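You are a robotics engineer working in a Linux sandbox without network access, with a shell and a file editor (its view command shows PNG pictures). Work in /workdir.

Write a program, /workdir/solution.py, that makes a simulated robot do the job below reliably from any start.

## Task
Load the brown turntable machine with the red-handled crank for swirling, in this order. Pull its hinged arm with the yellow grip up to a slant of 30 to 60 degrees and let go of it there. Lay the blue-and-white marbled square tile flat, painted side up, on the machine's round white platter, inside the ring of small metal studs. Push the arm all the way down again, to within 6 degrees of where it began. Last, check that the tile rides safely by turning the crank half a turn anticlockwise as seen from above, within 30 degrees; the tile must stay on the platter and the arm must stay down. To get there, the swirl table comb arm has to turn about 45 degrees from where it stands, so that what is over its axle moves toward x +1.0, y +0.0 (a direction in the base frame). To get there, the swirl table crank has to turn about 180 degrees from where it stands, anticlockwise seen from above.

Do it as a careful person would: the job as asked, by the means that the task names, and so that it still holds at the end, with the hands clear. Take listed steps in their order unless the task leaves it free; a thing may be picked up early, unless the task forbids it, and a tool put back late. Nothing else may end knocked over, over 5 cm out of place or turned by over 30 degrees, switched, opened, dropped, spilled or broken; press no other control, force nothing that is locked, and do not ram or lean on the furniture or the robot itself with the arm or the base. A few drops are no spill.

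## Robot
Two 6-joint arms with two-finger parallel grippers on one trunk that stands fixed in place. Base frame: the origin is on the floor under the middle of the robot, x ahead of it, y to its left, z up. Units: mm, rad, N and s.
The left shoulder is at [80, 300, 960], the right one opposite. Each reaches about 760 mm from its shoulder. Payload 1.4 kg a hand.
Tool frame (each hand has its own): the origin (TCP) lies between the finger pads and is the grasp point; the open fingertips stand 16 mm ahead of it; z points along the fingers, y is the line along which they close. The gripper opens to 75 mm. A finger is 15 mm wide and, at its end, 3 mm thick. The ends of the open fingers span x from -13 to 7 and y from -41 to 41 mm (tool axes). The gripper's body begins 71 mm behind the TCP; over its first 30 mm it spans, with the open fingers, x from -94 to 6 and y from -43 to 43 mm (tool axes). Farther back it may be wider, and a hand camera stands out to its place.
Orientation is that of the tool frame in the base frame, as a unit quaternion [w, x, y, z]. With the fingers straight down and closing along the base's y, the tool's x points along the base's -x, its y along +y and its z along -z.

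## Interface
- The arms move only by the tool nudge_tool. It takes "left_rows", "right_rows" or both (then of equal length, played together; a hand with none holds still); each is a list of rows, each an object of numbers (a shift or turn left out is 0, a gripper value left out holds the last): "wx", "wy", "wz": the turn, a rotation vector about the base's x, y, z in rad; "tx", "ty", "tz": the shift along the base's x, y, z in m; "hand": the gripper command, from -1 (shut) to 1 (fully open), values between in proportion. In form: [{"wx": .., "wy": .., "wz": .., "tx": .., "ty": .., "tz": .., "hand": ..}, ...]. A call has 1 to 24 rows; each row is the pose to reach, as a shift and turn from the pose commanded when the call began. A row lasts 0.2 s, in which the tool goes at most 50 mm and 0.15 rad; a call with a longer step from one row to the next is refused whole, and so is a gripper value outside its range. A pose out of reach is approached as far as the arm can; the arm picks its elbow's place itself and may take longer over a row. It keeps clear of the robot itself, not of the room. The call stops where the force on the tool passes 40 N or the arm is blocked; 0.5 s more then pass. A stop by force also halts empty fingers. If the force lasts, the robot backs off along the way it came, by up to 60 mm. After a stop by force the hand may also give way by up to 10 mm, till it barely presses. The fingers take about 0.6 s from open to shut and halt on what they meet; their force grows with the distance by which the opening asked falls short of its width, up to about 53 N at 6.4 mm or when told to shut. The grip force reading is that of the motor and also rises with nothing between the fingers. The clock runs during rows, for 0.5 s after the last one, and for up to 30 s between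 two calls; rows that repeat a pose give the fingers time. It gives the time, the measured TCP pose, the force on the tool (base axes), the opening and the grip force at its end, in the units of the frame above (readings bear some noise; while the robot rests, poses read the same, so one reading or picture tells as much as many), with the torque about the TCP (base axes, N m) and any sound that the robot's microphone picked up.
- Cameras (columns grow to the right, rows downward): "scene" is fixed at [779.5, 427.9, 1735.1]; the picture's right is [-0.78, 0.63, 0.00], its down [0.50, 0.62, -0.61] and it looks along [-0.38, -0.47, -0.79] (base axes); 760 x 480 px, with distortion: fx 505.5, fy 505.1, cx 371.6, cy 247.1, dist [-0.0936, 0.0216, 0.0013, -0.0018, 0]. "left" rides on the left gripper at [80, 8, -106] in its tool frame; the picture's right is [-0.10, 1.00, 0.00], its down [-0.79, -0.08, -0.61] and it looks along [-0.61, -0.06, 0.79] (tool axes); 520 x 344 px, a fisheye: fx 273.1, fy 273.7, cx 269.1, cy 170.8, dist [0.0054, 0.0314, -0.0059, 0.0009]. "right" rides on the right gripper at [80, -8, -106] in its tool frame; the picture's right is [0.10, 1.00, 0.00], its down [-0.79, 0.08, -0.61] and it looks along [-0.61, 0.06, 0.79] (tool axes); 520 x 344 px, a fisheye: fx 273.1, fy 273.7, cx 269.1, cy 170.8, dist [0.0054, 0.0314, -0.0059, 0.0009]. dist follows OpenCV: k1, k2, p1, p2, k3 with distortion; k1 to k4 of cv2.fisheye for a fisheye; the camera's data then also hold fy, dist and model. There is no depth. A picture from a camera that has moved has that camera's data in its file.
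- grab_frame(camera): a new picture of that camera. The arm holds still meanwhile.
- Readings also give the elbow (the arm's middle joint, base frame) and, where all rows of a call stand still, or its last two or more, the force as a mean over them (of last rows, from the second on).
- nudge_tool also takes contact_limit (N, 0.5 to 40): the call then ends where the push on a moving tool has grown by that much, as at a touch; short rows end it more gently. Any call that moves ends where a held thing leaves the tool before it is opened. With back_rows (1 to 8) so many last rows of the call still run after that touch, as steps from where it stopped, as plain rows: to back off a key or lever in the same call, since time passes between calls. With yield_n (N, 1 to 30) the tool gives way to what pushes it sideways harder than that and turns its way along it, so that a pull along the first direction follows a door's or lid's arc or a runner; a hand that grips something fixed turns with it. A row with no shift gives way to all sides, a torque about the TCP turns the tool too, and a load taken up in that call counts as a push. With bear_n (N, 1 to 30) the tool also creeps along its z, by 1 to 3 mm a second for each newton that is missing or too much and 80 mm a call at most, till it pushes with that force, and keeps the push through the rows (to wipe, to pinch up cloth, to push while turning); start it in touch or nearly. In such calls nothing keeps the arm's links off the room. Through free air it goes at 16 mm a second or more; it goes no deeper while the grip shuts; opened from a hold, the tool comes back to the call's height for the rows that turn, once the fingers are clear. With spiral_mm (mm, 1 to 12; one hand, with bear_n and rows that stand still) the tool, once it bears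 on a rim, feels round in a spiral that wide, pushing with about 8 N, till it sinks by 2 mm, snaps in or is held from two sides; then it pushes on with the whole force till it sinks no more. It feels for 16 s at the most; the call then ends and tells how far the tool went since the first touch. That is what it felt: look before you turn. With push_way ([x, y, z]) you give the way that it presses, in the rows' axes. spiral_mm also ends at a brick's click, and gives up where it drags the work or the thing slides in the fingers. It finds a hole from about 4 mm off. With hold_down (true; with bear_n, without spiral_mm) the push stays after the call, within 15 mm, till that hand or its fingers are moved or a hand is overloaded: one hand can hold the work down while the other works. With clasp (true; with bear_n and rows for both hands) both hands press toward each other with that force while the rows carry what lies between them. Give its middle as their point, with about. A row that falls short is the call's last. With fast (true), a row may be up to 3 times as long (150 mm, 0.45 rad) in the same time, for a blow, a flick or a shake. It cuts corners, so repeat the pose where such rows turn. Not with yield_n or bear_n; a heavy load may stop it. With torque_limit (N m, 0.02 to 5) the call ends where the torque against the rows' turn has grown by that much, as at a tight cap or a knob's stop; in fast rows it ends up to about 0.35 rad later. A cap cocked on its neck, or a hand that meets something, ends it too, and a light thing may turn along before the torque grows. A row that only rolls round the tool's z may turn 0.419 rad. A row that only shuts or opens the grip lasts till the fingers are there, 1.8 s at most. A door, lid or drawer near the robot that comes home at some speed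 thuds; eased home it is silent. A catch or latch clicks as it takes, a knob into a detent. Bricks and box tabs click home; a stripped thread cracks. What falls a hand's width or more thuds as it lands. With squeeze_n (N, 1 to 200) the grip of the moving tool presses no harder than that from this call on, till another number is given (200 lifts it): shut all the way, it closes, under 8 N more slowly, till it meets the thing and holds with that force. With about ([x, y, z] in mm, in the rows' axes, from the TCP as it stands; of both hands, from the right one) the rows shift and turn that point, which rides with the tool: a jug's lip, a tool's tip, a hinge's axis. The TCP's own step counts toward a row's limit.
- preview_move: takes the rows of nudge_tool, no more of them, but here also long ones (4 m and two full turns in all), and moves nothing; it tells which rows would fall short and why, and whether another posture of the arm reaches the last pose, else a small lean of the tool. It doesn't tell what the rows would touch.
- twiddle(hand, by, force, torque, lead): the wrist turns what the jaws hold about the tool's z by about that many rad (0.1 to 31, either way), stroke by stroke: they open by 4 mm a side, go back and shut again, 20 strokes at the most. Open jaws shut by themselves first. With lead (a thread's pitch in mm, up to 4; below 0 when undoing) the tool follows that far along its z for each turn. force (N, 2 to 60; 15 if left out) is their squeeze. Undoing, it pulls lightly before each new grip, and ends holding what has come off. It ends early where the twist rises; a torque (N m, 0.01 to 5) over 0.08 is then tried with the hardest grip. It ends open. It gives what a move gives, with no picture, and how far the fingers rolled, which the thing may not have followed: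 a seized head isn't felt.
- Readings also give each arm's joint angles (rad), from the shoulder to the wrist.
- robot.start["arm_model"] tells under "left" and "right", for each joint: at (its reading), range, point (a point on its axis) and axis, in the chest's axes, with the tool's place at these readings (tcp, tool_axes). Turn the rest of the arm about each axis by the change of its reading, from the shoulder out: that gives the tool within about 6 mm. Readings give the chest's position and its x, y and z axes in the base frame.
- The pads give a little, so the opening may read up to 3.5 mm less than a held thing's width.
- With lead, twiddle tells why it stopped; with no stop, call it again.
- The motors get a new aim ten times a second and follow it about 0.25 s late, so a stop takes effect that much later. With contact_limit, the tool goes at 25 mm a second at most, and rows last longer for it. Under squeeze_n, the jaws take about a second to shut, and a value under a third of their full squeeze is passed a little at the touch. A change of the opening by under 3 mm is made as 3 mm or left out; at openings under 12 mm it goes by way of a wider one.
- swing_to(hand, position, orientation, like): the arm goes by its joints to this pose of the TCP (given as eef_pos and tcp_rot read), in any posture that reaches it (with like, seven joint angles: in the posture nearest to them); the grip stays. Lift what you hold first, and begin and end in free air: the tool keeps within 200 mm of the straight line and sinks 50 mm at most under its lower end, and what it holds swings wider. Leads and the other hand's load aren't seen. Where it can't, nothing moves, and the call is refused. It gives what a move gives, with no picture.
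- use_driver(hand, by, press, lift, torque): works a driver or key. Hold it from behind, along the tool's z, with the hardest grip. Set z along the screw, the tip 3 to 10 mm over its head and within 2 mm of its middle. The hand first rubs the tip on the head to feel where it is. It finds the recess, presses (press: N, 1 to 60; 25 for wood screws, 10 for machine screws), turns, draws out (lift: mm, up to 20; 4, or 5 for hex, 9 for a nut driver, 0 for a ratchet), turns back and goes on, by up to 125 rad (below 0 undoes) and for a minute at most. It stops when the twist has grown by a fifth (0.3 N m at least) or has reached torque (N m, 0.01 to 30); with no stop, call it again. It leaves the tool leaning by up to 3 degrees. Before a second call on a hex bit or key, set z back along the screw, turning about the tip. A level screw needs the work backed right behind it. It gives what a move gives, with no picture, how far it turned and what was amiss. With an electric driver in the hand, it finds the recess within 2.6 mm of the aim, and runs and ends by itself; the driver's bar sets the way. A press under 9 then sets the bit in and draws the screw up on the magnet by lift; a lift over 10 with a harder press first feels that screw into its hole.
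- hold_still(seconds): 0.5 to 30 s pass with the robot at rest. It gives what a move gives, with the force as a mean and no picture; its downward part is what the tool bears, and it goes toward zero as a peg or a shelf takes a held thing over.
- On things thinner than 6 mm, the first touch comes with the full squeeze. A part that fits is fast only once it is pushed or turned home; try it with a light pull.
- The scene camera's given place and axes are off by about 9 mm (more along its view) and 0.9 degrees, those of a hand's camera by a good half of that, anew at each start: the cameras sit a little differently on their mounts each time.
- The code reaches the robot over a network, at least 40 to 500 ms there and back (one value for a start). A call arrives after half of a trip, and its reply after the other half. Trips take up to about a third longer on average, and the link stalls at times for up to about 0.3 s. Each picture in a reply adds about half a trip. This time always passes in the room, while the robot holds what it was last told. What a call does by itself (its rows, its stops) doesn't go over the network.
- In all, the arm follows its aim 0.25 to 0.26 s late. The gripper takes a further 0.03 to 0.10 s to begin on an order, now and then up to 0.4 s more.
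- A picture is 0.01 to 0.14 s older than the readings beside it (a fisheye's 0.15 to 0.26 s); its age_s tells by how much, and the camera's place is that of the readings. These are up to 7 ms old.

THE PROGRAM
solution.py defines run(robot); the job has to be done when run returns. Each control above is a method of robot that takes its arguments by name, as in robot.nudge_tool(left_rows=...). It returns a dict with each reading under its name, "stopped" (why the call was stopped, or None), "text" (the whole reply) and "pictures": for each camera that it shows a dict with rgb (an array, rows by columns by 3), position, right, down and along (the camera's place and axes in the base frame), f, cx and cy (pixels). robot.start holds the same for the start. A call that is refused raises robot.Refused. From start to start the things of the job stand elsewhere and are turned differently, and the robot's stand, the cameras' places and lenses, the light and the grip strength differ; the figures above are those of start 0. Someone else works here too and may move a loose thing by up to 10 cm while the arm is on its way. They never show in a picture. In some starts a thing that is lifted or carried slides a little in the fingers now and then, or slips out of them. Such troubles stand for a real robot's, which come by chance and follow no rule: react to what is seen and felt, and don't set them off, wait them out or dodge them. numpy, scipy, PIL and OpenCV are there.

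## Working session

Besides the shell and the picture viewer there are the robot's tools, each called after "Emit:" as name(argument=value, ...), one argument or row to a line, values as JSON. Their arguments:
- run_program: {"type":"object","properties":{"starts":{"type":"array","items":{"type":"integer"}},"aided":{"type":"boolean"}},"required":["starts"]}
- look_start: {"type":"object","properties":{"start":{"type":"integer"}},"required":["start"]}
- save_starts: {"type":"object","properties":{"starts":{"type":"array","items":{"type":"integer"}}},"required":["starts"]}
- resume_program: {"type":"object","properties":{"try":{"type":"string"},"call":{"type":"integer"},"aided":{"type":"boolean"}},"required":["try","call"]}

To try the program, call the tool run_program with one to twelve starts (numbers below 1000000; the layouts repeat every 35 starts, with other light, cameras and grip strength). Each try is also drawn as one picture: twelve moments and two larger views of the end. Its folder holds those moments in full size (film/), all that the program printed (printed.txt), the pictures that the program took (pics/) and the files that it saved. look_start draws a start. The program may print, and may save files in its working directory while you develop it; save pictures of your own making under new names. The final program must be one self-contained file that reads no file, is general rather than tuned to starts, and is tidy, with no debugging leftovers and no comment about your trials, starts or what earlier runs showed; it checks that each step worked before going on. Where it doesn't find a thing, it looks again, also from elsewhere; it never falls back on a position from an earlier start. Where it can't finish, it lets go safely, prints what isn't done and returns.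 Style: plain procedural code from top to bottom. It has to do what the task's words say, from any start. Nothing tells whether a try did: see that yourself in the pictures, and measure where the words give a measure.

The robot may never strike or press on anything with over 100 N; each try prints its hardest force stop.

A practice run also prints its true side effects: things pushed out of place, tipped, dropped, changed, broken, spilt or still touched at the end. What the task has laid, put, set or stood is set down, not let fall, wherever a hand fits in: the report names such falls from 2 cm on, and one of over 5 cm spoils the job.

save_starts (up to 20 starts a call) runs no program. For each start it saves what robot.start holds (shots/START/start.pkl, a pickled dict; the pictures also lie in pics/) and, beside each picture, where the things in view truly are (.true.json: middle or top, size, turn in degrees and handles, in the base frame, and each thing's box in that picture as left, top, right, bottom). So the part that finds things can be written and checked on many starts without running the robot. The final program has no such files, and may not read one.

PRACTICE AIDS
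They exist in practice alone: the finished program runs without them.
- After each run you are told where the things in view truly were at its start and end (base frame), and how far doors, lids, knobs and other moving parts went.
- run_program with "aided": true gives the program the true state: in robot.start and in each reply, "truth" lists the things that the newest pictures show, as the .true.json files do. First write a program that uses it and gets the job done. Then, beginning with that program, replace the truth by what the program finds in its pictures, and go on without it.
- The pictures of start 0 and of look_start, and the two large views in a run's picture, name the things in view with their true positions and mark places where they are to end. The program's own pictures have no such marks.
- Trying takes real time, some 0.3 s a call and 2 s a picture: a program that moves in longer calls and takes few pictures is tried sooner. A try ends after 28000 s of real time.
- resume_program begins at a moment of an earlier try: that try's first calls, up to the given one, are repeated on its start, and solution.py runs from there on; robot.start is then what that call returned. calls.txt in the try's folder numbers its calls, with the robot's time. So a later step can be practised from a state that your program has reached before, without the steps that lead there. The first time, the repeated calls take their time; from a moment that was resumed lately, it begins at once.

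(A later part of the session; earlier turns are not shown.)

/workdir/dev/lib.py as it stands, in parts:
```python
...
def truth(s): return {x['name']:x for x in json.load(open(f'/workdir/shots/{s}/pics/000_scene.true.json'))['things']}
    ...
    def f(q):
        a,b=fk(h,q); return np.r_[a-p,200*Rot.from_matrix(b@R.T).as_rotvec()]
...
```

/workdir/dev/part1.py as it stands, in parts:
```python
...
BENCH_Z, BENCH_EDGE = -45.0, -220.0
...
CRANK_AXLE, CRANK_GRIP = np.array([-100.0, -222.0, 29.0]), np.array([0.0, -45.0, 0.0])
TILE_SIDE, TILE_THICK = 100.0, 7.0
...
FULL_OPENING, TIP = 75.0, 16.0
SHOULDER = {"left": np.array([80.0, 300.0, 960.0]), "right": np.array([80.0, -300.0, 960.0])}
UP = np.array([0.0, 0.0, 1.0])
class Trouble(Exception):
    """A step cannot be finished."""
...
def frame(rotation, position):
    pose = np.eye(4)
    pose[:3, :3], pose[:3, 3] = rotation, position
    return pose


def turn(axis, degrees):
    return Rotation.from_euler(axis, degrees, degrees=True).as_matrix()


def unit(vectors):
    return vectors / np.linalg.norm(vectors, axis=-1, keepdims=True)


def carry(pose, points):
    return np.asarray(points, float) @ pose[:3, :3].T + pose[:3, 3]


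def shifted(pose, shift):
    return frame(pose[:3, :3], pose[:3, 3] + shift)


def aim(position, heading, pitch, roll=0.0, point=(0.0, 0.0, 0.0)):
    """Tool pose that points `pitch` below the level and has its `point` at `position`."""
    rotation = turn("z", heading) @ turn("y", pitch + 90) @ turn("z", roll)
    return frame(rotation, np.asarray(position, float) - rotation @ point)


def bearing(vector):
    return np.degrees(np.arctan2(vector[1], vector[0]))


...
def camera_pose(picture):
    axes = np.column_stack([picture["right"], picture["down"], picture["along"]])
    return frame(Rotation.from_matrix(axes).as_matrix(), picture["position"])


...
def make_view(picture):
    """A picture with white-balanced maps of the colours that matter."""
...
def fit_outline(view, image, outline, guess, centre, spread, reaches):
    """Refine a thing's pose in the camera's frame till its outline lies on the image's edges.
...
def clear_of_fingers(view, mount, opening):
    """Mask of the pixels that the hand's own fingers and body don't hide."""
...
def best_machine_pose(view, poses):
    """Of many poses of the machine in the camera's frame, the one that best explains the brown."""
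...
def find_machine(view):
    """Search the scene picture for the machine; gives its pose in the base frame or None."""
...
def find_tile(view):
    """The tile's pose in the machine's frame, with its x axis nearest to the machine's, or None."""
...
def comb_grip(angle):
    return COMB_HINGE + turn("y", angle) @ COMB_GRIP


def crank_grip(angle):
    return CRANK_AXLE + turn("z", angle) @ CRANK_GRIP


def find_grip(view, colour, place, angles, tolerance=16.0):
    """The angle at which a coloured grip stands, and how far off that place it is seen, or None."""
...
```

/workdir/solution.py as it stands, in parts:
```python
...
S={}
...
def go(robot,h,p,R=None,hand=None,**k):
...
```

```bash
cd /workdir/dev; cat > part2.py <<'E'


# ---------------------------------------------------------------- moving

def reading(rig, hand):
    w, x, y, z = rig["now"][hand + "_tcp_rot"]
    return frame(Rotation.from_quat([x, y, z, w]).as_matrix(), rig["now"][hand + "_eef_pos"])


def corrected(rig, hand, read):
    """A pose reading as the tool's true pose in the machine's frame."""
    pose, error = np.linalg.inv(rig["machine"]) @ read, rig[hand]["error"]
    return frame(error[:3, :3] @ pose[:3, :3], pose[:3, 3] + error[:3, 3])


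def where(rig, hand):
    return corrected(rig, hand, reading(rig, hand))


def between(first, last, share):
    spin = Rotation.from_matrix(last[:3, :3] @ first[:3, :3].T).as_rotvec()
    return frame(Rotation.from_rotvec(spin * share).as_matrix() @ first[:3, :3],
                 first[:3, 3] + (last[:3, 3] - first[:3, 3]) * share)


def subdivided(first, poses, step):
    path = [first]
    for last in poses:
        first = path[-1]
        angle = Rotation.from_matrix(last[:3, :3] @ first[:3, :3].T).magnitude()
        count = int(np.ceil(max(np.linalg.norm(last[:3, 3] - first[:3, 3]) / step, angle / 0.11, 1)))
        path += [between(first, last, (i + 1) / count) for i in range(count)]
    return path[1:]


def as_rows(rig, hand, path):
    """Poses in the machine's frame as shifts and turns from where the hand is."""
    now, error, machine = reading(rig, hand), rig[hand]["error"], rig["machine"]
    rows = []
    for pose in path:
        read = machine @ frame(error[:3, :3].T @ pose[:3, :3], pose[:3, 3] - error[:3, 3])
        spin = Rotation.from_matrix(read[:3, :3] @ now[:3, :3].T).as_rotvec()
        values = np.concatenate([(read[:3, 3] - now[:3, 3]) / 1000, spin])
        rows.append(dict(zip(("tx", "ty", "tz", "wx", "wy", "wz"), values.tolist())))
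    return rows


def nudge(rig, hand, rows, **options):
    rig["now"] = rig["robot"].nudge_tool(**{hand + "_rows": rows}, **options)
    return rig["now"]["stopped"]


def move(rig, hand, poses, step=32.0, **options):
    """Go through poses in straight lines; gives the reason if the robot stopped on the way."""
    while poses:
        path = subdivided(where(rig, hand), poses, step)
        stopped = nudge(rig, hand, as_rows(rig, hand, path[:24]), **options)
        if stopped:
            return stopped
        poses = path[24:]
    return None


def travel(rig, hand, poses, step=32.0, within=None):
    """Move through free air and, with `within`, close up on the last pose to so many mm."""
    stopped = move(rig, hand, poses, step)
    for _ in range(4 if within else 0):
        if stopped or np.linalg.norm(where(rig, hand)[:3, 3] - poses[-1][:3, 3]) < within:
            break
        stopped = move(rig, hand, poses[-1:])
    if stopped:
        raise Trouble(f"the {hand} hand was stopped on its way ({stopped})")
    if np.linalg.norm(where(rig, hand)[:3, 3] - poses[-1][:3, 3]) > 30:
        raise Trouble(f"the {hand} hand cannot reach where it has to go")


def set_fingers(rig, hand, opening, squeeze=200):
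    """Open or shut the fingers; gives the opening that they came to."""
    nudge(rig, hand, [{"hand": 2 * opening / FULL_OPENING - 1}] * 2, squeeze_n=squeeze)
    return gap(rig, hand)


def gap(rig, hand):
    return rig["now"][hand + "_finger_gap"]


def steepest_pitch(rig, hand, positions, heading, pitches):
    """The first of the pitches at which the hand reaches all the positions."""
    for pitch in pitches:
        rows = as_rows(rig, hand, [aim(position, heading, pitch) for position in positions])
        if "every row is in reach" in rig["robot"].preview_move(**{hand + "_rows": rows})["text"]:
            return pitch
    return pitches[-1]


def heading_to(rig, hand, position):
    return bearing(position - carry(np.linalg.inv(rig["machine"]), SHOULDER[hand]))


# ---------------------------------------------------------------- looking

def take_view(rig, hand):
    """A picture from a hand at rest; those with open fingers also calibrate the camera's mount."""
    rig["now"] = rig["robot"].hold_still(seconds=0.5)
    picture = rig["robot"].grab_frame(camera=hand)["pictures"][hand]
    view, own = make_view(picture), rig[hand]
    if gap(rig, hand) > FULL_OPENING - 2 and len(own["shots"]) < 6:
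        own["shots"].append(picture["rgb"].max(2))
        light = np.minimum(np.max(own["shots"], axis=0) / 130, 1)
        tool, _, share = fit_outline(view, light, finger_outline, np.linalg.inv(own["given mount"]),
                                     own["given mount"][:3, 3], [0.005] * 3 + [4] * 3, (20, 14, 8, 5, 3, 3))
        if share > 0.5:
            own["mount"] = np.linalg.inv(tool)
    view["read"] = camera_pose(picture) @ np.linalg.inv(own["given mount"])
    view["eye"] = corrected(rig, hand, view["read"]) @ own["mount"]
    view["clear"] = clear_of_fingers(view, own["mount"], gap(rig, hand))
    return view


def look(rig, hand):
    """Take a view and, where it shows enough of the machine, correct the hand's pose by it."""
    view, own = take_view(rig, hand), rig[hand]
    guess, centre = np.linalg.inv(view["eye"]), corrected(rig, hand, view["read"])[:3, 3]
    spread, reaches = [0.015] * 3 + [4] * 3, (14, 10, 6, 4, 3)
    if not own["located"]:
        steps = np.arange(-14, 15, 2)
        turns = turn("xyz", [(a, b, c) for a in steps for b in steps for c in steps[4:-4]])
        guess = best_machine_pose(view, np.array([frame(t, np.zeros(3)) for t in turns]) @ guess)
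        spread, reaches = [0.08] * 3 + [30] * 3, (24, 18) + reaches
    pose, agree, share = fit_outline(view, view["brown"], machine_outline, guess, centre, spread, reaches)
    view["fitted"] = agree >= (35 if own["located"] else 65) and share > 0.45
    if view["fitted"]:
        view["eye"] = np.linalg.inv(pose)
        true = view["eye"] @ np.linalg.inv(own["mount"])
        read = np.linalg.inv(rig["machine"]) @ view["read"]
        own["error"] = frame(true[:3, :3] @ read[:3, :3].T, true[:3, 3] - read[:3, 3])
        own["located"] = True
    note(rig, "look", hand, agree, round(share, 2), "rot", np.degrees(Rotation.from_matrix(own["error"][:3, :3]).as_rotvec()), "pos", own["error"][:3, 3], "mount", own["mount"][:3, 3])
    return view


def look_from_above(rig):
    """A view from the scene camera, located against the machine; None if that isn't in sight."""
    view = make_view(rig["robot"].grab_frame(camera="scene")["pictures"]["scene"])
    return view if find_machine(view) is not None else None


def lookout(hand, number=0):
    """Poses, clear above everything, from which a hand sees the whole machine."""
    sign = 1 if hand == "left" else -1
    x, y, z, heading, pitch = [(-150, 120, 130, -20, 60), (-140, 60, 135, -5, 62), (-165, 150, 140, -35, 58)][number]
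    return aim((x, sign * y - 25 * (hand == "right"), z), sign * heading, pitch)


def survey(rig, hand, find):
    """Look from one lookout after another, then with the scene camera, till `find` has a result."""
    for number in range(3):
        travel(rig, hand, [lookout(hand, number)])
        view = look(rig, hand)
        result = find(view) if view["fitted"] else None
        if result is not None:
            return result
    view = look_from_above(rig)
    return find(view) if view and rig[hand]["located"] else None


def raise_hand(rig, hand):
    """Bring a hand from where it starts, in front of the bench, up to where it can go over it."""
    x, y, z = where(rig, hand)[:3, 3]
    x, z = min(x - 10, BENCH_EDGE - 50), max(z, 90)
    travel(rig, hand, [aim((x, y, z), 0, 82)])
    take_view(rig, hand)
    travel(rig, hand, [aim((x, np.clip(y, -200, 170), 125), 0, 70)])
    take_view(rig, hand)


def close_in(rig, hand, colour, place, angle):
    """Correct the hand's position by where it sees the grip that it is about to take."""
    seen = find_grip(take_view(rig, hand), colour, place, [angle])
    note(rig, "close_in", seen)
    if seen is not None:
        rig[hand]["error"][:3, 3] -= seen[1]


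# ---------------------------------------------------------------- the comb arm

def comb_angle(rig):
    seen = survey(rig, "left", lambda view: find_grip(view, "yellow", comb_grip, np.arange(-4, 96, 0.5)))
    note(rig, "comb", seen)
    if seen is None:
        raise Trouble("the comb arm's yellow grip is not in sight")
    return seen[0]


def comb_hold(rig, angle, back=0.0):
    """Tool pose on the yellow grip, `back` mm short of it; the grip pivots between the pads."""
    axis = turn("y", angle) @ UP
    heading = 0.4 * heading_to(rig, "left", comb_grip(0))
    ahead = aim(np.zeros(3), heading, np.interp(angle, [0, 45], [27, 7]))[:3, 2]
    closing = unit(np.cross(axis, ahead))
    return frame(np.column_stack([np.cross(closing, ahead), closing, ahead]),
                 comb_grip(angle) + 3 * axis - back * ahead)


def swing_comb(rig, start, goal):
    """Take the yellow grip at one angle, swing the arm to another and let go."""
    travel(rig, "left", [comb_hold(rig, start, 55)], within=3)
    close_in(rig, "left", "yellow", comb_grip, start)
    travel(rig, "left", [comb_hold(rig, start)], step=15, within=2)
    if 12 < set_fingers(rig, "left", 0, squeeze=12) < 32:
        move(rig, "left", [comb_hold(rig, angle) for angle in np.linspace(start, goal, 21)[1:]])
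    set_fingers(rig, "left", FULL_OPENING)
    held = where(rig, "left")
    travel(rig, "left", [shifted(held, -70 * held[:3, 2])], step=20)


def set_comb(rig, goal, lowest, highest):
    angle = comb_angle(rig)
    for _ in range(4):
        if lowest <= angle <= highest:
            return
        swing_comb(rig, angle, goal)
        angle = comb_angle(rig)
    if not lowest <= angle <= highest:
        raise Trouble(f"the comb arm stays at {angle:.0f} degrees")


# ---------------------------------------------------------------- the tile

def see_tile(rig, pose):
    travel(rig, "left", [pose])
    tile = find_tile(look(rig, "left"))
    note(rig, "tile", None if tile is None else (tile[:3, 3], Rotation.from_matrix(tile[:3, :3]).as_euler("xyz", degrees=True)))
    return tile


def draw_tile_out(rig, tile):
    """Put the fingertips behind the tile and draw it part way over the bench's edge."""
    x, y, _ = tile[:3, 3]
    behind, end = x + TILE_SIDE / 2 + 14, BENCH_EDGE - 30 + TILE_SIDE + 4
    pitch = steepest_pitch(rig, "left", [(behind + 10, y, 20), (behind + 10, y, BENCH_Z + TIP)], 0, (76, 68, 60, 52))
    def tips(x, z):
        return aim((x, y - 3, z), 0, pitch, point=(6, 0, TIP))
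    set_fingers(rig, "left", 28)
    travel(rig, "left", [tips(behind, 10), tips(behind, BENCH_Z + 12)], step=20, within=2)
    move(rig, "left", [tips(behind, BENCH_Z - 1)], step=3)
    move(rig, "left", [tips(end, BENCH_Z)], step=5)
    take_view(rig, "left")
    travel(rig, "left", [tips(end + 8, BENCH_Z + 5), tips(end + 8, 20)], step=15)
    set_fingers(rig, "left", FULL_OPENING)


HOLD_PITCH = 40.0


def under_edge(edge, heading, depth, opening=FULL_OPENING, pitch=HOLD_PITCH):
    """Tool pose with the lower finger's pad at a tile's edge, its tip `depth` mm beyond it."""
    return aim(edge, heading, pitch, 90, point=(-7, -opening / 2, TIP - depth))


def lift_tile(rig, tile, depth):
    """Hook the lower finger under the tile's near edge, tip the tile up and shut the fingers."""
    heading = bearing(tile[:3, 0])
    ahead = turn("z", heading)[:, 0]
    near, far = carry(tile, [(-TILE_SIDE / 2, 0, -TILE_THICK / 2), (TILE_SIDE / 2, 0, -TILE_THICK / 2)])
    start = near - 9 * UP
    travel(rig, "left", [under_edge(start - 38 * ahead + 40 * UP, heading, depth),
                         under_edge(start - 38 * ahead, heading, depth)], step=20)
    travel(rig, "left", [under_edge(start, heading, depth)], step=8, within=1.5)
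    take_view(rig, "left")
    arc = [far + TILE_SIDE * (np.sin(a) * UP - np.cos(a) * ahead) for a in np.radians(np.linspace(0, 27, 10))]
    move(rig, "left", [under_edge(edge, heading, depth) for edge in arc], step=6)
    take_view(rig, "left")
    return 2.5 < set_fingers(rig, "left", 0) < 11


def lay_tile(rig, depth):
    heading = 0.5 * heading_to(rig, "left", np.zeros(3))
    ahead = turn("z", heading)[:, 0]
    far_edge = (-7, -TILE_THICK / 2, TIP - depth + TILE_SIDE)
    held = where(rig, "left")
    x, y, _ = carry(held, far_edge)
    travel(rig, "left", [shifted(held, (26 - carry(held, far_edge)[2]) * UP)], step=12)
    take_view(rig, "left")
    travel(rig, "left", [aim((x + 10, 110, 26), heading, HOLD_PITCH, 90, far_edge),
                         aim(54 * ahead + 26 * UP, heading, HOLD_PITCH, 90, far_edge)], step=20, within=3)
    look(rig, "left")
    rig["robot"].grab_frame(camera="scene")
    move(rig, "left", [aim(54 * ahead, heading, HOLD_PITCH, 90, far_edge)], step=4)
    set_fingers(rig, "left", FULL_OPENING)
    rig["robot"].grab_frame(camera="scene")
    rest = -44 * ahead + (depth * np.sin(np.radians(HOLD_PITCH)) + 2) * UP
    move(rig, "left", [under_edge(rest, heading, depth)], step=4)
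    take_view(rig, "left")
    move(rig, "left", [under_edge(rest - 40 * ahead, heading, depth)], step=4)
    take_view(rig, "left")
    travel(rig, "left", [under_edge(rest - 50 * ahead + 60 * UP, heading, depth)], step=15)


def load_tile(rig):
    tile = see_tile(rig, aim((-175, 205, 70), 0, 78))
    draw_tile_out(rig, tile)
    travel(rig, "left", [aim((-215, 190, 90), 0, 55)])
    travel(rig, "left", [aim((-230, 200, 80), 0, 45, 90)])
    tile = see_tile(rig, aim((-250, 220, 30), 0, 45, 90))
    overhang = BENCH_EDGE - tile[0, 3] + TILE_SIDE / 2
    depth = float(np.clip((overhang - 6) / np.cos(np.radians(HOLD_PITCH)), 22, 32))
    if not lift_tile(rig, tile, depth):
        raise Trouble("missed")
    lay_tile(rig, depth)
    tile = survey(rig, "left", find_tile)
    note(rig, "laid", tile)


# ---------------------------------------------------------------- the crank

def crank_angle(rig):
    seen = survey(rig, "right", lambda view: find_grip(view, "red", crank_grip, np.arange(-60, 300)))
    note(rig, "crank", seen)
    if seen is None:
        raise Trouble("the crank's red handle is not in sight")
    return seen[0]


def turn_crank(rig, start, goal):
    heading = heading_to(rig, "right", CRANK_AXLE)
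    pitch = steepest_pitch(rig, "right", [crank_grip(a) + (15, 8, 40) for a in (0, 90, 135, 180)], heading, (65, 58, 51, 44))
    def hold(angle, lift=0.0):
        return aim(crank_grip(angle) + (5 + lift) * UP, heading, pitch)
    travel(rig, "right", [shifted(hold(start, 20), -45 * hold(start)[:3, 2])], within=3)
    close_in(rig, "right", "red", crank_grip, start)
    travel(rig, "right", [hold(start)], step=15, within=2)
    if 10 < set_fingers(rig, "right", 0, squeeze=8) < 30:
        for part in np.linspace(start, goal, 25)[1:].reshape(4, 6):
            move(rig, "right", [hold(angle) for angle in part])
            take_view(rig, "right")
    set_fingers(rig, "right", 50)
    travel(rig, "right", [shifted(where(rig, "right"), 50 * UP)], step=15)
    set_fingers(rig, "right", FULL_OPENING)


# ---------------------------------------------------------------- the job

def set_up(robot):
    rig = {"robot": robot, "now": robot.start}
    rig["machine"] = find_machine(make_view(robot.start["pictures"]["scene"]))
    for hand in ("left", "right"):
        picture = robot.start["pictures"][hand]
        mount = np.linalg.inv(reading(rig, hand)) @ camera_pose(picture)
        rig[hand] = {"given mount": mount, "mount": mount, "shots": [picture["rgb"].max(2)],
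                     "error": np.eye(4), "located": False}
    return rig


def run(robot):
    rig = set_up(robot)
    raise_hand(rig, "left")
    set_comb(rig, 45, 36, 55)
    load_tile(rig)
    set_comb(rig, -1.5, -5, 2.5)
    raise_hand(rig, "right")
    start = crank_angle(rig)
    turn_crank(rig, start, start + 180)
    crank_angle(rig)
E
cat > wrap.py <<'E'


# ---- development wrapper
np.set_printoptions(precision=1, suppress=True, linewidth=200)
_LOG = []
def note(rig, *a):
    _LOG.append("   # " + " ".join(str(x) for x in a).replace("\n", " "))
class _Spy:
    def __init__(s, r):
        s.r = r; s.start = r.start; s.Refused = r.Refused; s.n = 0; s.rig = None; s.rec = []
    def __getattr__(s, name):
        def call(**k):
            import inspect
            out = getattr(s.r, name)(**k); s.n += 1
            who = "/".join(f.function for f in inspect.stack(0)[1:7] if f.function not in ("nudge", "run", "_run", "<lambda>", "<module>"))[:44]
            if name == "nudge_tool":
                h = "left" if "left_rows" in k else "right"; rows = k[h + "_rows"]; l = rows[-1]
                s.rig["now"] = out
                p = where(s.rig, h); far = [a for a in out if "reach" in a]
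                _LOG.append("%3d %5.1f %s %-44s n%2d d%s -> %s F%s gap %.1f %.0fN %s %s" % (s.n, out["clock"], h[0], who, len(rows), np.array([l.get(a, 0) * 1000 for a in ("tx", "ty", "tz")]), p[:3, 3], np.array(out[h + "_force"]), out[h + "_finger_gap"], out[h + "_grasp_force"], out["stopped"] or "", out[far[0]] if far else ""))
            elif name == "grab_frame":
                t = {x["name"]: x for x in out.get("truth") or []}
                if t and "swirl table platter top" in t: s.P = np.array(t["swirl table platter top"]["top"])
                tl = t.get("ceramic tile")
                _LOG.append("%3d pic %s %s" % (s.n, k["camera"], "" if not t else "TRUE tile %s comb %s crank %s" % (tl and (np.array(tl["centre"]) - s.P, tl["yaw"], tl["tilt"]), t.get("swirl table comb arm", {}).get("now"), t.get("swirl table crank", {}).get("now"))))
            return out
        return call
_run, _set_up, _take = run, set_up, take_view
def set_up(robot):
    rig = _set_up(robot); robot.rig = rig; note(rig, "machine", rig["machine"][:3, 3]); return rig
def run(robot):
    spy = _Spy(robot)
    try:
        _run(spy)
    except Exception as e:
        import traceback
        _LOG.append(traceback.format_exc()); print("EXC", repr(e))
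    finally:
        open("log.txt", "w").write("\n".join(_LOG) + "\n")
E
cat > build.sh <<'E'
cd /workdir/dev; cat part1.py part2.py wrap.py > ../solution.py; python3 -c "import ast;ast.parse(open('/workdir/solution.py').read())"
E
sh build.sh
cat > t_hand.py <<'E'
import sys,glob,pickle; sys.path.insert(0,'/workdir')
from lib import start,truth,np
import solution as S
class R:
    def hold_still(s,**k): return s.d['r']
    def grab_frame(s,camera): return {'pictures':{camera:s.d['pic']}}
for s in (2,6,12):
    r=R(); r.start=start(s); rig=S._set_up(r); T=truth(s); P=np.array(T['swirl table platter top']['top'])
    for n in ['l0','l2a','l2','l3','l1','l1c','l4a','l4','r3','r1','r2']:
        r.d=pickle.load(open(f'../runs/004_start{s}/{n}.pkl','rb')); h='left' if n[0]=='l' else 'right'
        S._LOG.clear()
        v=S.take_view(rig,h) if n in('l0','l3') else S.look(rig,h)
        t=S.find_tile(v); y=S.find_grip(v,'yellow',S.comb_grip,np.arange(-5,96,.5)); c=S.find_grip(v,'red',S.crank_grip,np.arange(-90,270,1))
        print(s,n,''.join(S._LOG)[10:],'T',None if t is None else (t[:3,3]+P-T['ceramic tile']['centre']),'Y',y and '%s %s'%y,'R',c and '%s %s'%c)
E
python3 t_hand.py
```

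```text
2 l0  T [11.6 -9.3 -0.1] Y None R -17.0 [ 0.8  2.8 -6.8]
2 l2a left 110 0.69 rot [-0.4  2.   2.3] pos [-13.8   8.2   7.7] mount [  75.3    6.  -109.9] T None Y -1.0 [-0.2 -0.3 -0.1] R -2.0 [ 0.   1.3 -3.3]
2 l2 left 106 0.73 rot [-0.1  2.2  2.2] pos [-12.6  10.1   5.7] mount [  75.3    6.  -109.9] T None Y -1.0 [-0.2 -0.7  0.4] R -1.0 [-0.2  1.1 -2.7]
2 l3  T None Y 0.5 [-0.   0.7 -0.7] R None
2 l1 left 101 0.82 rot [-0.7  1.6  2.4] pos [-14.9   3.3  10.8] mount [  75.3    6.1 -109.8] T [-0.7  0.7  0.9] Y -0.5 [-0.  -0.4  0.7] R None
2 l1c left 91 0.9 rot [-0.7  1.5  2.4] pos [-15.    3.2  10.9] mount [  75.3    6.1 -109.8] T [-0.8  0.4  0.5] Y -1.0 [0.2 0.2 0.3] R None
2 l4a left 97 0.78 rot [-1.   2.   1.9] pos [-14.    7.2   4.7] mount [  75.3    6.1 -109.8] T [-1.3  0.7  2.1] Y None R None
2 l4 left 44 0.52 rot [-1.4  2.2  1.7] pos [-14.5   6.8   3.7] mount [  75.3    6.1 -109.8] T [0.6 1.  0.8] Y None R None
2 r3 right 99 0.57 rot [ 0.5 -2.6  2.3] pos [-12.1  11.2  15.1] mount [ 74.5 -12.4 -99.6] T [ 1.2 28.5 -3.6] Y -1.0 [ 0.1 -0.1  0.1] R None
2 r1 right 99 0.58 rot [ 0.3 -2.7  2.5] pos [-9.7  9.5 16.4] mount [ 74.3 -12.1 -99.4] T [-1.3 31.6 -1.7] Y None R -1.0 [ 0.  -0.7  0. ]
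2 r2 right 62 0.49 rot [ 0.1 -2.7  2.6] pos [-10.5  11.5  16.7] mount [ 74.3 -12.1 -99.4] T None Y -1.0 [ 0.1 -0.1  0.1] R -2.0 [-0.2 -0.5 -0.3]
6 l0  T [ 6.8  6.7 -1. ] Y -0.5 [ 9.2 12.3 -0.5] R 20.0 [-0.6  1.6 -7.1]
6 l2a left 124 0.7 rot [ 0.9 -3.   0.5] pos [ -8.4 -11.   -5.7] mount [  76.6    4.3 -100.7] T None Y -1.0 [-0.3 -0.4 -0. ] R -2.0 [ 0.   1.3 -3.5]
6 l2 left 97 0.73 rot [ 0.3 -3.3  0.3] pos [ -9.5 -11.4  -0.5] mount [  76.6    4.3 -100.6] T None Y -1.0 [0.3 0.3 0.3] R -1.0 [-0.   1.1 -2.5]
6 l3  T None Y 0.5 [-0.   0.3 -0.8] R None
6 l1 left 113 0.79 rot [ 1.  -2.8 -0.1] pos [-10.5  -9.3  -8.1] mount [  76.6    4.3 -100.6] T [-1.1  0.6  1.1] Y None R None
6 l1c left 98 0.72 rot [ 1.1 -3.1 -0. ] pos [ -9.3 -10.2  -7.8] mount [  76.6    4.3 -100.6] T [-1.1  0.4  1.2] Y -1.0 [0.2 0.1 0.4] R None
6 l4a left 132 0.82 rot [-0.3 -2.8  0.7] pos [-12.  -13.7  -3. ] mount [  76.6    4.3 -100.6] T [-0.2  0.4  0.9] Y None R None
6 l4 left 67 0.6 rot [-0.2 -2.4  0.3] pos [-14.1 -14.   -0.8] mount [  76.6    4.3 -100.6] T [-0.4  0.2  0. ] Y None R None
6 r3 right 110 0.66 rot [-3.1  0.4  1. ] pos [ -2.3 -14.9 -12.9] mount [  81.8  -11.9 -109.8] T [ 0.5 26.2 -2. ] Y -1.0 [0.1 0.1 0.5] R None
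6 r1 right 101 0.6 rot [-2.7  1.4  1.9] pos [ -5.3 -12.9 -10.7] mount [  81.9  -11.9 -109.8] T [-0.8 30.2 -1.7] Y None R 0.0 [-0.2 -0.9 -0.3]
6 r2 right 50 0.43 rot [-2.7  1.4  1.9] pos [ -5.3 -12.9 -10.7] mount [  81.9  -11.8 -109.7] T None Y -1.0 [ 4.8 -4.   0.1] R 2.0 [ 0.  -5.7 -0.9]
12 l0  T [ 7.4  5.8 -0.3] Y -4.0 [-5.6 -7.  -0.2] R 267.0 [-3.6  0.2 -5.5]
12 l2a left 125 0.72 rot [-2.1  1.1  3. ] pos [-12.5  -8.   -1.9] mount [  84.4    3.9 -109.9] T [ 0.5  0.3 -0. ] Y -1.0 [-0.2  0.2 -0.7] R -2.0 [ 0.3  1.3 -3.2]
12 l2 left 108 0.72 rot [-2.1  1.5  2.3] pos [-11.3  -6.8  -3.1] mount [  84.4    3.9 -109.8] T None Y -1.0 [-0.2 -0.6  0.1] R -1.0 [-0.3  1.1 -3. ]
12 l3  T None Y 0.0 [-0.   2.1 -0.7] R None
12 l1 left 114 0.81 rot [-2.1  0.4  3.9] pos [-13.1  -9.5   0. ] mount [  84.4    3.9 -109.5] T [-0.6  0.5  0.4] Y -1.0 [ 0.3  0.4 -0. ] R None
12 l1c left 103 0.76 rot [-2.   0.2  4. ] pos [-13.4  -9.7   0.3] mount [  84.4    3.9 -109.5] T [-0.9  0.5  0.9] Y -1.0 [0.3 0.3 0. ] R None
12 l4a left 128 0.82 rot [-2.4  1.1  2.8] pos [-13.6  -7.4  -5.2] mount [  84.4    3.9 -109.5] T [-1.4  0.8  1.7] Y None R None
12 l4 left 52 0.5 rot [-2.6  1.2  2.3] pos [-14.4  -8.1  -4.5] mount [  84.4    3.9 -109.5] T [ 1.2 -1.3 -1.2] Y None R None
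12 r3 right 102 0.6 rot [-3.3 -0.2  4.9] pos [ -5.1 -13.9  -2.6] mount [  84.2   -9.5 -107.2] T [ 0.4 27.3 -2. ] Y -1.0 [-0.2  0.4  0.5] R None
12 r1 right 101 0.58 rot [-2.6  0.8  5.1] pos [ -5.5 -13.7   0.3] mount [  84.4   -9.5 -107.5] T [-3.2 26.1  0.3] Y None R -1.0 [ 0.1 -0.6  0.1]
12 r2 right 52 0.41 rot [-2.6  0.8  5.1] pos [ -5.5 -13.7   0.3] mount [  84.5   -9.3 -107.9] T None Y -0.5 [ 3.  -2.5  0.1] R 2.0 [ 0.2 -3.7 -0.5]
```

```bash
cd /workdir/dev && cat part1.py
```

```text
"""Load the swirl table: raise the comb arm, lay the tile, lower the arm, turn the crank.

Everything is planned in the machine's frame (mm, degrees): the origin is the middle of the
platter's top, x points toward the comb arm's hinge and z up. The cameras are located in that
frame by fitting the machine's outline, which corrects the arms' own pose readings.
"""
import cv2
import numpy as np
from scipy.ndimage import map_coordinates
from scipy.optimize import least_squares
from scipy.spatial.transform import Rotation

# The swirl table and the bench under it.
PLATTER_RADIUS, PLATTER_UNDERSIDE = 151.0, -12.0
STUD_RING = 120.0
CASE_LOW, CASE_HIGH = np.array([-169.5, -260.0, -40.0]), np.array([170.0, 160.0, -17.0])
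BENCH_Z, BENCH_EDGE = -45.0, -220.0
COMB_HINGE, COMB_GRIP = np.array([180.0, 0.0, 51.0]), np.array([-188.0, 0.0, 26.0])
CRANK_AXLE, CRANK_GRIP = np.array([-100.0, -222.0, 29.0]), np.array([0.0, -45.0, 0.0])
TILE_SIDE, TILE_THICK = 100.0, 7.0

# The robot.
FULL_OPENING, TIP = 75.0, 16.0
SHOULDER = {"left": np.array([80.0, 300.0, 960.0]), "right": np.array([80.0, -300.0, 960.0])}
UP = np.array([0.0, 0.0, 1.0])


class Trouble(Exception):
    """A step cannot be finished."""


# ---------------------------------------------------------------- frames

def frame(rotation, position):
    pose = np.eye(4)
    pose[:3, :3], pose[:3, 3] = rotation, position
    return pose


def turn(axis, degrees):
    return Rotation.from_euler(axis, degrees, degrees=True).as_matrix()


def unit(vectors):
    return vectors / np.linalg.norm(vectors, axis=-1, keepdims=True)


def carry(pose, points):
    return np.asarray(points, float) @ pose[:3, :3].T + pose[:3, 3]


def shifted(pose, shift):
    return frame(pose[:3, :3], pose[:3, 3] + shift)


def aim(position, heading, pitch, roll=0.0, point=(0.0, 0.0, 0.0)):
    """Tool pose that points `pitch` below the level and has its `point` at `position`."""
    rotation = turn("z", heading) @ turn("y", pitch + 90) @ turn("z", roll)
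    return frame(rotation, np.asarray(position, float) - rotation @ point)


def bearing(vector):
    return np.degrees(np.arctan2(vector[1], vector[0]))


def wrapped(angle, period=360.0):
    return (angle + period / 2) % period - period / 2


# ---------------------------------------------------------------- pictures

def camera_pose(picture):
    axes = np.column_stack([picture["right"], picture["down"], picture["along"]])
    return frame(Rotation.from_matrix(axes).as_matrix(), picture["position"])


def project(picture, points):
    """Pixels of points that are given in the camera's frame."""
    x, y, z = np.moveaxis(points, -1, 0)
    k = picture["dist"]
    if picture["model"] == "fisheye":
        r = np.hypot(x, y) + 1e-9
        angle = np.arctan2(r, z)
        scale = angle * np.polyval([k[3], k[2], k[1], k[0], 1], angle ** 2) / r
        u, v = x * scale, y * scale
    else:
        x, y = x / np.maximum(z, 1), y / np.maximum(z, 1)
        r2 = x * x + y * y
        scale = np.polyval([k[4], k[1], k[0], 1], r2)
        u = x * scale + 2 * k[2] * x * y + k[3] * (r2 + 2 * x * x)
        v = y * scale + 2 * k[3] * x * y + k[2] * (r2 + 2 * y * y)
    return np.stack([picture["f"] * u + picture["cx"], picture["fy"] * v + picture["cy"]], -1)


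def rays(view, pixels):
    """Directions of pixels in the machine's frame."""
    lens = np.array([[view["f"], 0, view["cx"]], [0, view["fy"], view["cy"]], [0, 0, 1]])
    undistort = cv2.fisheye.undistortPoints if view["model"] == "fisheye" else cv2.undistortPoints
    flat = undistort(np.array(pixels, float).reshape(-1, 1, 2), lens, np.array(view["dist"], float))
    return unit(np.column_stack([flat[:, 0], np.ones(len(flat))])) @ view["eye"][:3, :3].T


def make_view(picture):
    """A picture with white-balanced maps of the colours that matter."""
    rgb = cv2.GaussianBlur(picture["rgb"].astype(np.float32), (0, 0), 0.8) + 4
    high, low = rgb.max(2), rgb.min(2)
    grey = (low > 70) & (high < 250) & (high < 1.45 * low)
    white = np.median(rgb[grey] / rgb[grey][:, 1:2], axis=0) if grey.sum() > 500 else np.ones(3)
    level = np.median(rgb[grey][:, 1]) if grey.sum() > 500 else 150.0
    r, g, b = np.moveaxis(rgb / white / level, -1, 0)
    return dict(picture,
                brown=np.clip((g - b) / 0.3, 0, 1),
                blue=np.clip((b - r) / 0.45, 0, 1) * (b > 0.85 * g),
                yellow=(g > 2.0 * b) & (r > g) & (r < 1.5 * g) & (g - b > 0.2),
                red=(r > 2.0 * g) & (g > 0.85 * b) & (g < 1.6 * b) & (r - g > 0.25),
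                clear=np.ones(r.shape, bool))


def sample(view, image, pixels):
    """Values of an image at pixels, and which of these the camera has a clear sight of."""
    height, width = image.shape
    u, v = np.moveaxis(np.rint(np.clip(pixels, -1, 1e4)).astype(int), -1, 0)
    inside = (u >= 2) & (u < width - 2) & (v >= 2) & (v < height - 2)
    u, v = u * inside, v * inside
    return image[v, u], inside & view["clear"][v, u]


def find_edges(view, image, pose, points, tangents, rising, reach):
    """For outline points, the strongest rise of the image within `reach` pixels across them."""
    pixels = project(view, carry(pose, points))
    along = project(view, carry(pose, points + tangents)) - pixels
    across = unit(along[:, ::-1] * [1, -1] + 1e-9)
    across *= np.sign(((project(view, carry(pose, points + rising)) - pixels) * across).sum(1))[:, None]
    steps = np.arange(-reach - 3, reach + 3.1, 0.5)
    spots = pixels[:, None] + steps[:, None] * across[:, None]
    profiles = map_coordinates(image, [spots[..., 1], spots[..., 0]], order=1, mode="nearest")
    kernel = np.sign(np.arange(-6, 7)) * np.exp(-np.arange(-6, 7) ** 2 / 14)
    rise = np.lib.stride_tricks.sliding_window_view(profiles, 13, axis=1) @ kernel / kernel[7:].sum()
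    rise *= sample(view, image, spots[:, 6:-6])[1]
    best = rise.max(1, keepdims=True)
    peak = rise.argmax(1)[:, None]
    weight = np.maximum(rise - 0.7 * best, 0) * (abs(np.arange(rise.shape[1]) - peak) <= 3) + 1e-9
    offset = weight @ steps[6:-6] / weight.sum(1)
    seen = sample(view, image, pixels)[1] & (carry(pose, points)[:, 2] > 20)
    found = seen & (best[:, 0] > 0.15) & (abs(offset) < reach - 0.5)
    return seen, found, pixels + offset[:, None] * across, across


def fit_outline(view, image, outline, guess, centre, spread, reaches):
    """Refine a thing's pose in the camera's frame till its outline lies on the image's edges.

    `spread` is how far it may turn about `centre` (rad) and shift (mm). Gives the pose, the
    number of outline points that agree and their share of those in sight.
    """
    def posed(change):
        rotation = Rotation.from_rotvec(change[:3] * spread[:3]).as_matrix()
        return guess @ frame(rotation, centre - rotation @ centre + change[3:] * spread[3:])

    def misses(change):
        return ((project(view, carry(posed(change), points[found])) - edge[found]) * across[found]).sum(1)

    def cost(change):
        miss = misses(change) / max(0.7, reach / 6)
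        return np.concatenate([0.7 * np.sign(miss) * np.sqrt(np.log1p(miss ** 2)), change])

    spread, change = np.array(spread, float), np.zeros(6)
    for reach in reaches:
        points, tangents, rising = outline(np.linalg.inv(posed(change))[:3, 3])
        seen, found, edge, across = find_edges(view, image, posed(change), points, tangents, rising, reach)
        change = least_squares(cost, change, max_nfev=25).x
    agree = int((abs(misses(change)) < 1.5).sum())
    return posed(change), agree, agree / max(seen.sum(), 1)


def box_outline(low, high, eye, count):
    """Outline of a box seen from above: points, their tangents and inward directions."""
    points, inward = [], []
    for axis in (0, 1):
        for side, sign in ((low, 1), (high, -1)):
            line = np.linspace(low, high, count + 2)[1:-1]
            line[:, axis] = side[axis]
            line[:, 2] = low[2] if sign * (eye[axis] - side[axis]) < 0 else high[2]
            points.append(line)
            inward.append(np.tile(sign * np.eye(3)[axis], (count, 1)))
    return np.vstack(points), np.cross(np.vstack(inward), UP), np.vstack(inward)


def machine_outline(eye):
    """Borders of the brown case: its own and the platter's rim."""
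    angles = np.radians(np.arange(0, 360, 4))
    outward = np.column_stack([np.cos(angles), np.sin(angles), 0 * angles])
    rim = outward * PLATTER_RADIUS + np.outer(outward @ eye > PLATTER_RADIUS, UP) * PLATTER_UNDERSIDE
    case = box_outline(CASE_LOW, CASE_HIGH, eye, 32)
    return [np.vstack(pair) for pair in zip(case, (rim, np.cross(outward, UP), outward))]


def tile_outline(eye):
    half = np.array([TILE_SIDE, TILE_SIDE, TILE_THICK]) / 2
    return box_outline(-half, half, eye, 16)


def finger_outline(_eye):
    """Outline of the open fingers near their tips, in the tool's frame."""
    lines = [((6, 2.2, 16), (7, 6.4, -12), (0, 1, 0)), ((7, 6.4, -12), (7, 20, -45), (0, 1, 0)),
             ((-11, 0, 14), (-40, 0, -30), (0, -1, 0)), ((6, 0.6, 16), (6, 1.6, 16), (0, 0, 1))]
    points, tangents, outward = [], [], []
    for mirror in ([1, 1, 1], [1, -1, 1]):
        for first, last, out in lines:
            line = (np.linspace(first, last, 9)[1:-1] + [0, FULL_OPENING / 2, 0]) * mirror
            points.append(line)
            tangents.append(np.tile(unit(line[-1] - line[0]), (7, 1)))
            outward.append(np.tile(np.multiply(out, mirror), (7, 1)))
    return np.vstack(points), np.vstack(tangents), np.vstack(outward)


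def clear_of_fingers(view, mount, opening):
    """Mask of the pixels that the hand's own fingers and body don't hide."""
    hidden = np.zeros(view["clear"].shape, np.uint8)
    finger = np.array([[7, 0, 16], [7, 3, 16], [-12, 0, 16], [7, 35, -64], [-70, 0, -60], [-20, 35, -75]])
    body = np.array([[7, y, z] for y in (-75, -35, 0, 35, 75) for z in (-64, -100)])
    finger = finger + [0, opening / 2, 0]
    for part in (finger, finger * [1, -1, 1], body):
        corners = project(view, carry(np.linalg.inv(mount), part)).astype(np.int32)
        cv2.fillConvexPoly(hidden, cv2.convexHull(corners), 1)
    return cv2.dilate(hidden, np.ones((11, 11), np.uint8)) == 0


def best_machine_pose(view, poses):
    """Of many poses of the machine in the camera's frame, the one that best explains the brown."""
    x, y = [grid.ravel() for grid in np.meshgrid(np.arange(-192, 200, 32), np.arange(-280, 200, 33))]
    on_platter = np.hypot(x, y) < PLATTER_RADIUS
    on_case = (x > CASE_LOW[0]) & (x < CASE_HIGH[0]) & (y > CASE_LOW[1]) & (y < CASE_HIGH[1])
    points = np.column_stack([x, y, np.where(on_platter, 0, np.where(on_case, CASE_HIGH[2], BENCH_Z))])
    sign = np.where(on_case & ~on_platter, 1.0, -0.7)
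    brown = cv2.GaussianBlur(view["brown"], (0, 0), 3)
    scores = []
    for part in np.array_split(poses, len(poses) // 2000 + 1):
        placed = points @ part[:, :3, :3].transpose(0, 2, 1) + part[:, None, :3, 3]
        values, seen = sample(view, brown, project(view, placed))
        scores.append(((values - 0.25) * seen) @ sign)
    return poses[np.concatenate(scores).argmax()]


def find_machine(view):
    """Search the scene picture for the machine; gives its pose in the base frame or None."""
    camera = camera_pose(view)
    stands = [frame(turn("z", yaw), (0, 0, z)) for yaw in range(-45, 46, 15) for z in range(825, 1026, 50)]
    spots = [frame(np.eye(3), (x, y, 0)) for x in range(400, 801, 20) for y in range(-400, 401, 20)]
    poses = np.linalg.inv(camera) @ (np.array(spots)[:, None] @ np.array(stands)).reshape(-1, 4, 4)
    pose, agree, share = fit_outline(view, view["brown"], machine_outline, best_machine_pose(view, poses),
                                     np.zeros(3), [0.02, 0.02, 0.2, 40, 40, 40], (16, 12, 8, 5, 3, 3))
    if agree < 70 or share < 0.4:
        return None
    view["eye"] = np.linalg.inv(pose)
    machine = camera @ pose
    return frame(turn("z", bearing(machine[:3, 0])), machine[:3, 3])


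def find_tile(view):
    """The tile's pose in the machine's frame, with its x axis nearest to the machine's, or None."""
    mask = cv2.morphologyEx(((view["blue"] > 0.35) & view["clear"]).astype(np.uint8),
                            cv2.MORPH_OPEN, np.ones((5, 5), np.uint8))
    blobs = sorted(cv2.findContours(mask, cv2.RETR_EXTERNAL, cv2.CHAIN_APPROX_NONE)[0], key=cv2.contourArea)
    eye, best, best_agree = view["eye"][:3, 3], None, 27
    for blob in blobs[-3:]:
        directions = rays(view, blob)
        if directions[:, 2].max() > -0.1:
            continue
        for height in (BENCH_Z + 7, CASE_HIGH[2] + 4, 4):
            border = eye + directions * ((height - eye[2]) / directions[:, 2:])
            middle, size, yaw = cv2.minAreaRect(border[:, :2].astype(np.float32))
            if min(size) < 35 or not 70 < max(size) < 150 or np.hypot(*middle) > 550:
                continue
            guess = np.linalg.inv(view["eye"]) @ frame(turn("z", wrapped(yaw, 90)), (*middle, height))
            pose, agree, share = fit_outline(view, view["blue"], tile_outline, guess, np.zeros(3),
                                             [0.08, 0.08, 0.3, 30, 30, 6], (24, 16, 10, 6, 4, 3))
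            if agree > best_agree and share > 0.6:
                best, best_agree = view["eye"] @ pose, agree + 2
    return best


def comb_grip(angle):
    return COMB_HINGE + turn("y", angle) @ COMB_GRIP


def crank_grip(angle):
    return CRANK_AXLE + turn("z", angle) @ CRANK_GRIP


def find_grip(view, colour, place, angles, tolerance=16.0):
    """The angle at which a coloured grip stands, and how far off that place it is seen, or None."""
    mask = cv2.morphologyEx(view[colour].astype(np.uint8), cv2.MORPH_OPEN, np.ones((3, 3), np.uint8))
    _, _, stats, middles = cv2.connectedComponentsWithStats(mask)
    sights = np.array([place(angle) for angle in angles]) - view["eye"][:3, 3]
    best, best_area = None, 0
    for area, middle in zip(stats[1:, cv2.CC_STAT_AREA], middles[1:]):
        ray = rays(view, middle)[0]
        misses = np.outer(sights @ ray, ray) - sights
        nearest = np.linalg.norm(misses, axis=1).argmin()
        true_area = area * (sights[nearest] @ ray / view["f"]) ** 2
        if max(best_area, 300) < true_area < 1200 and np.linalg.norm(misses[nearest]) < tolerance:
            best, best_area = (float(angles[nearest]), misses[nearest]), true_area
    return best
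```

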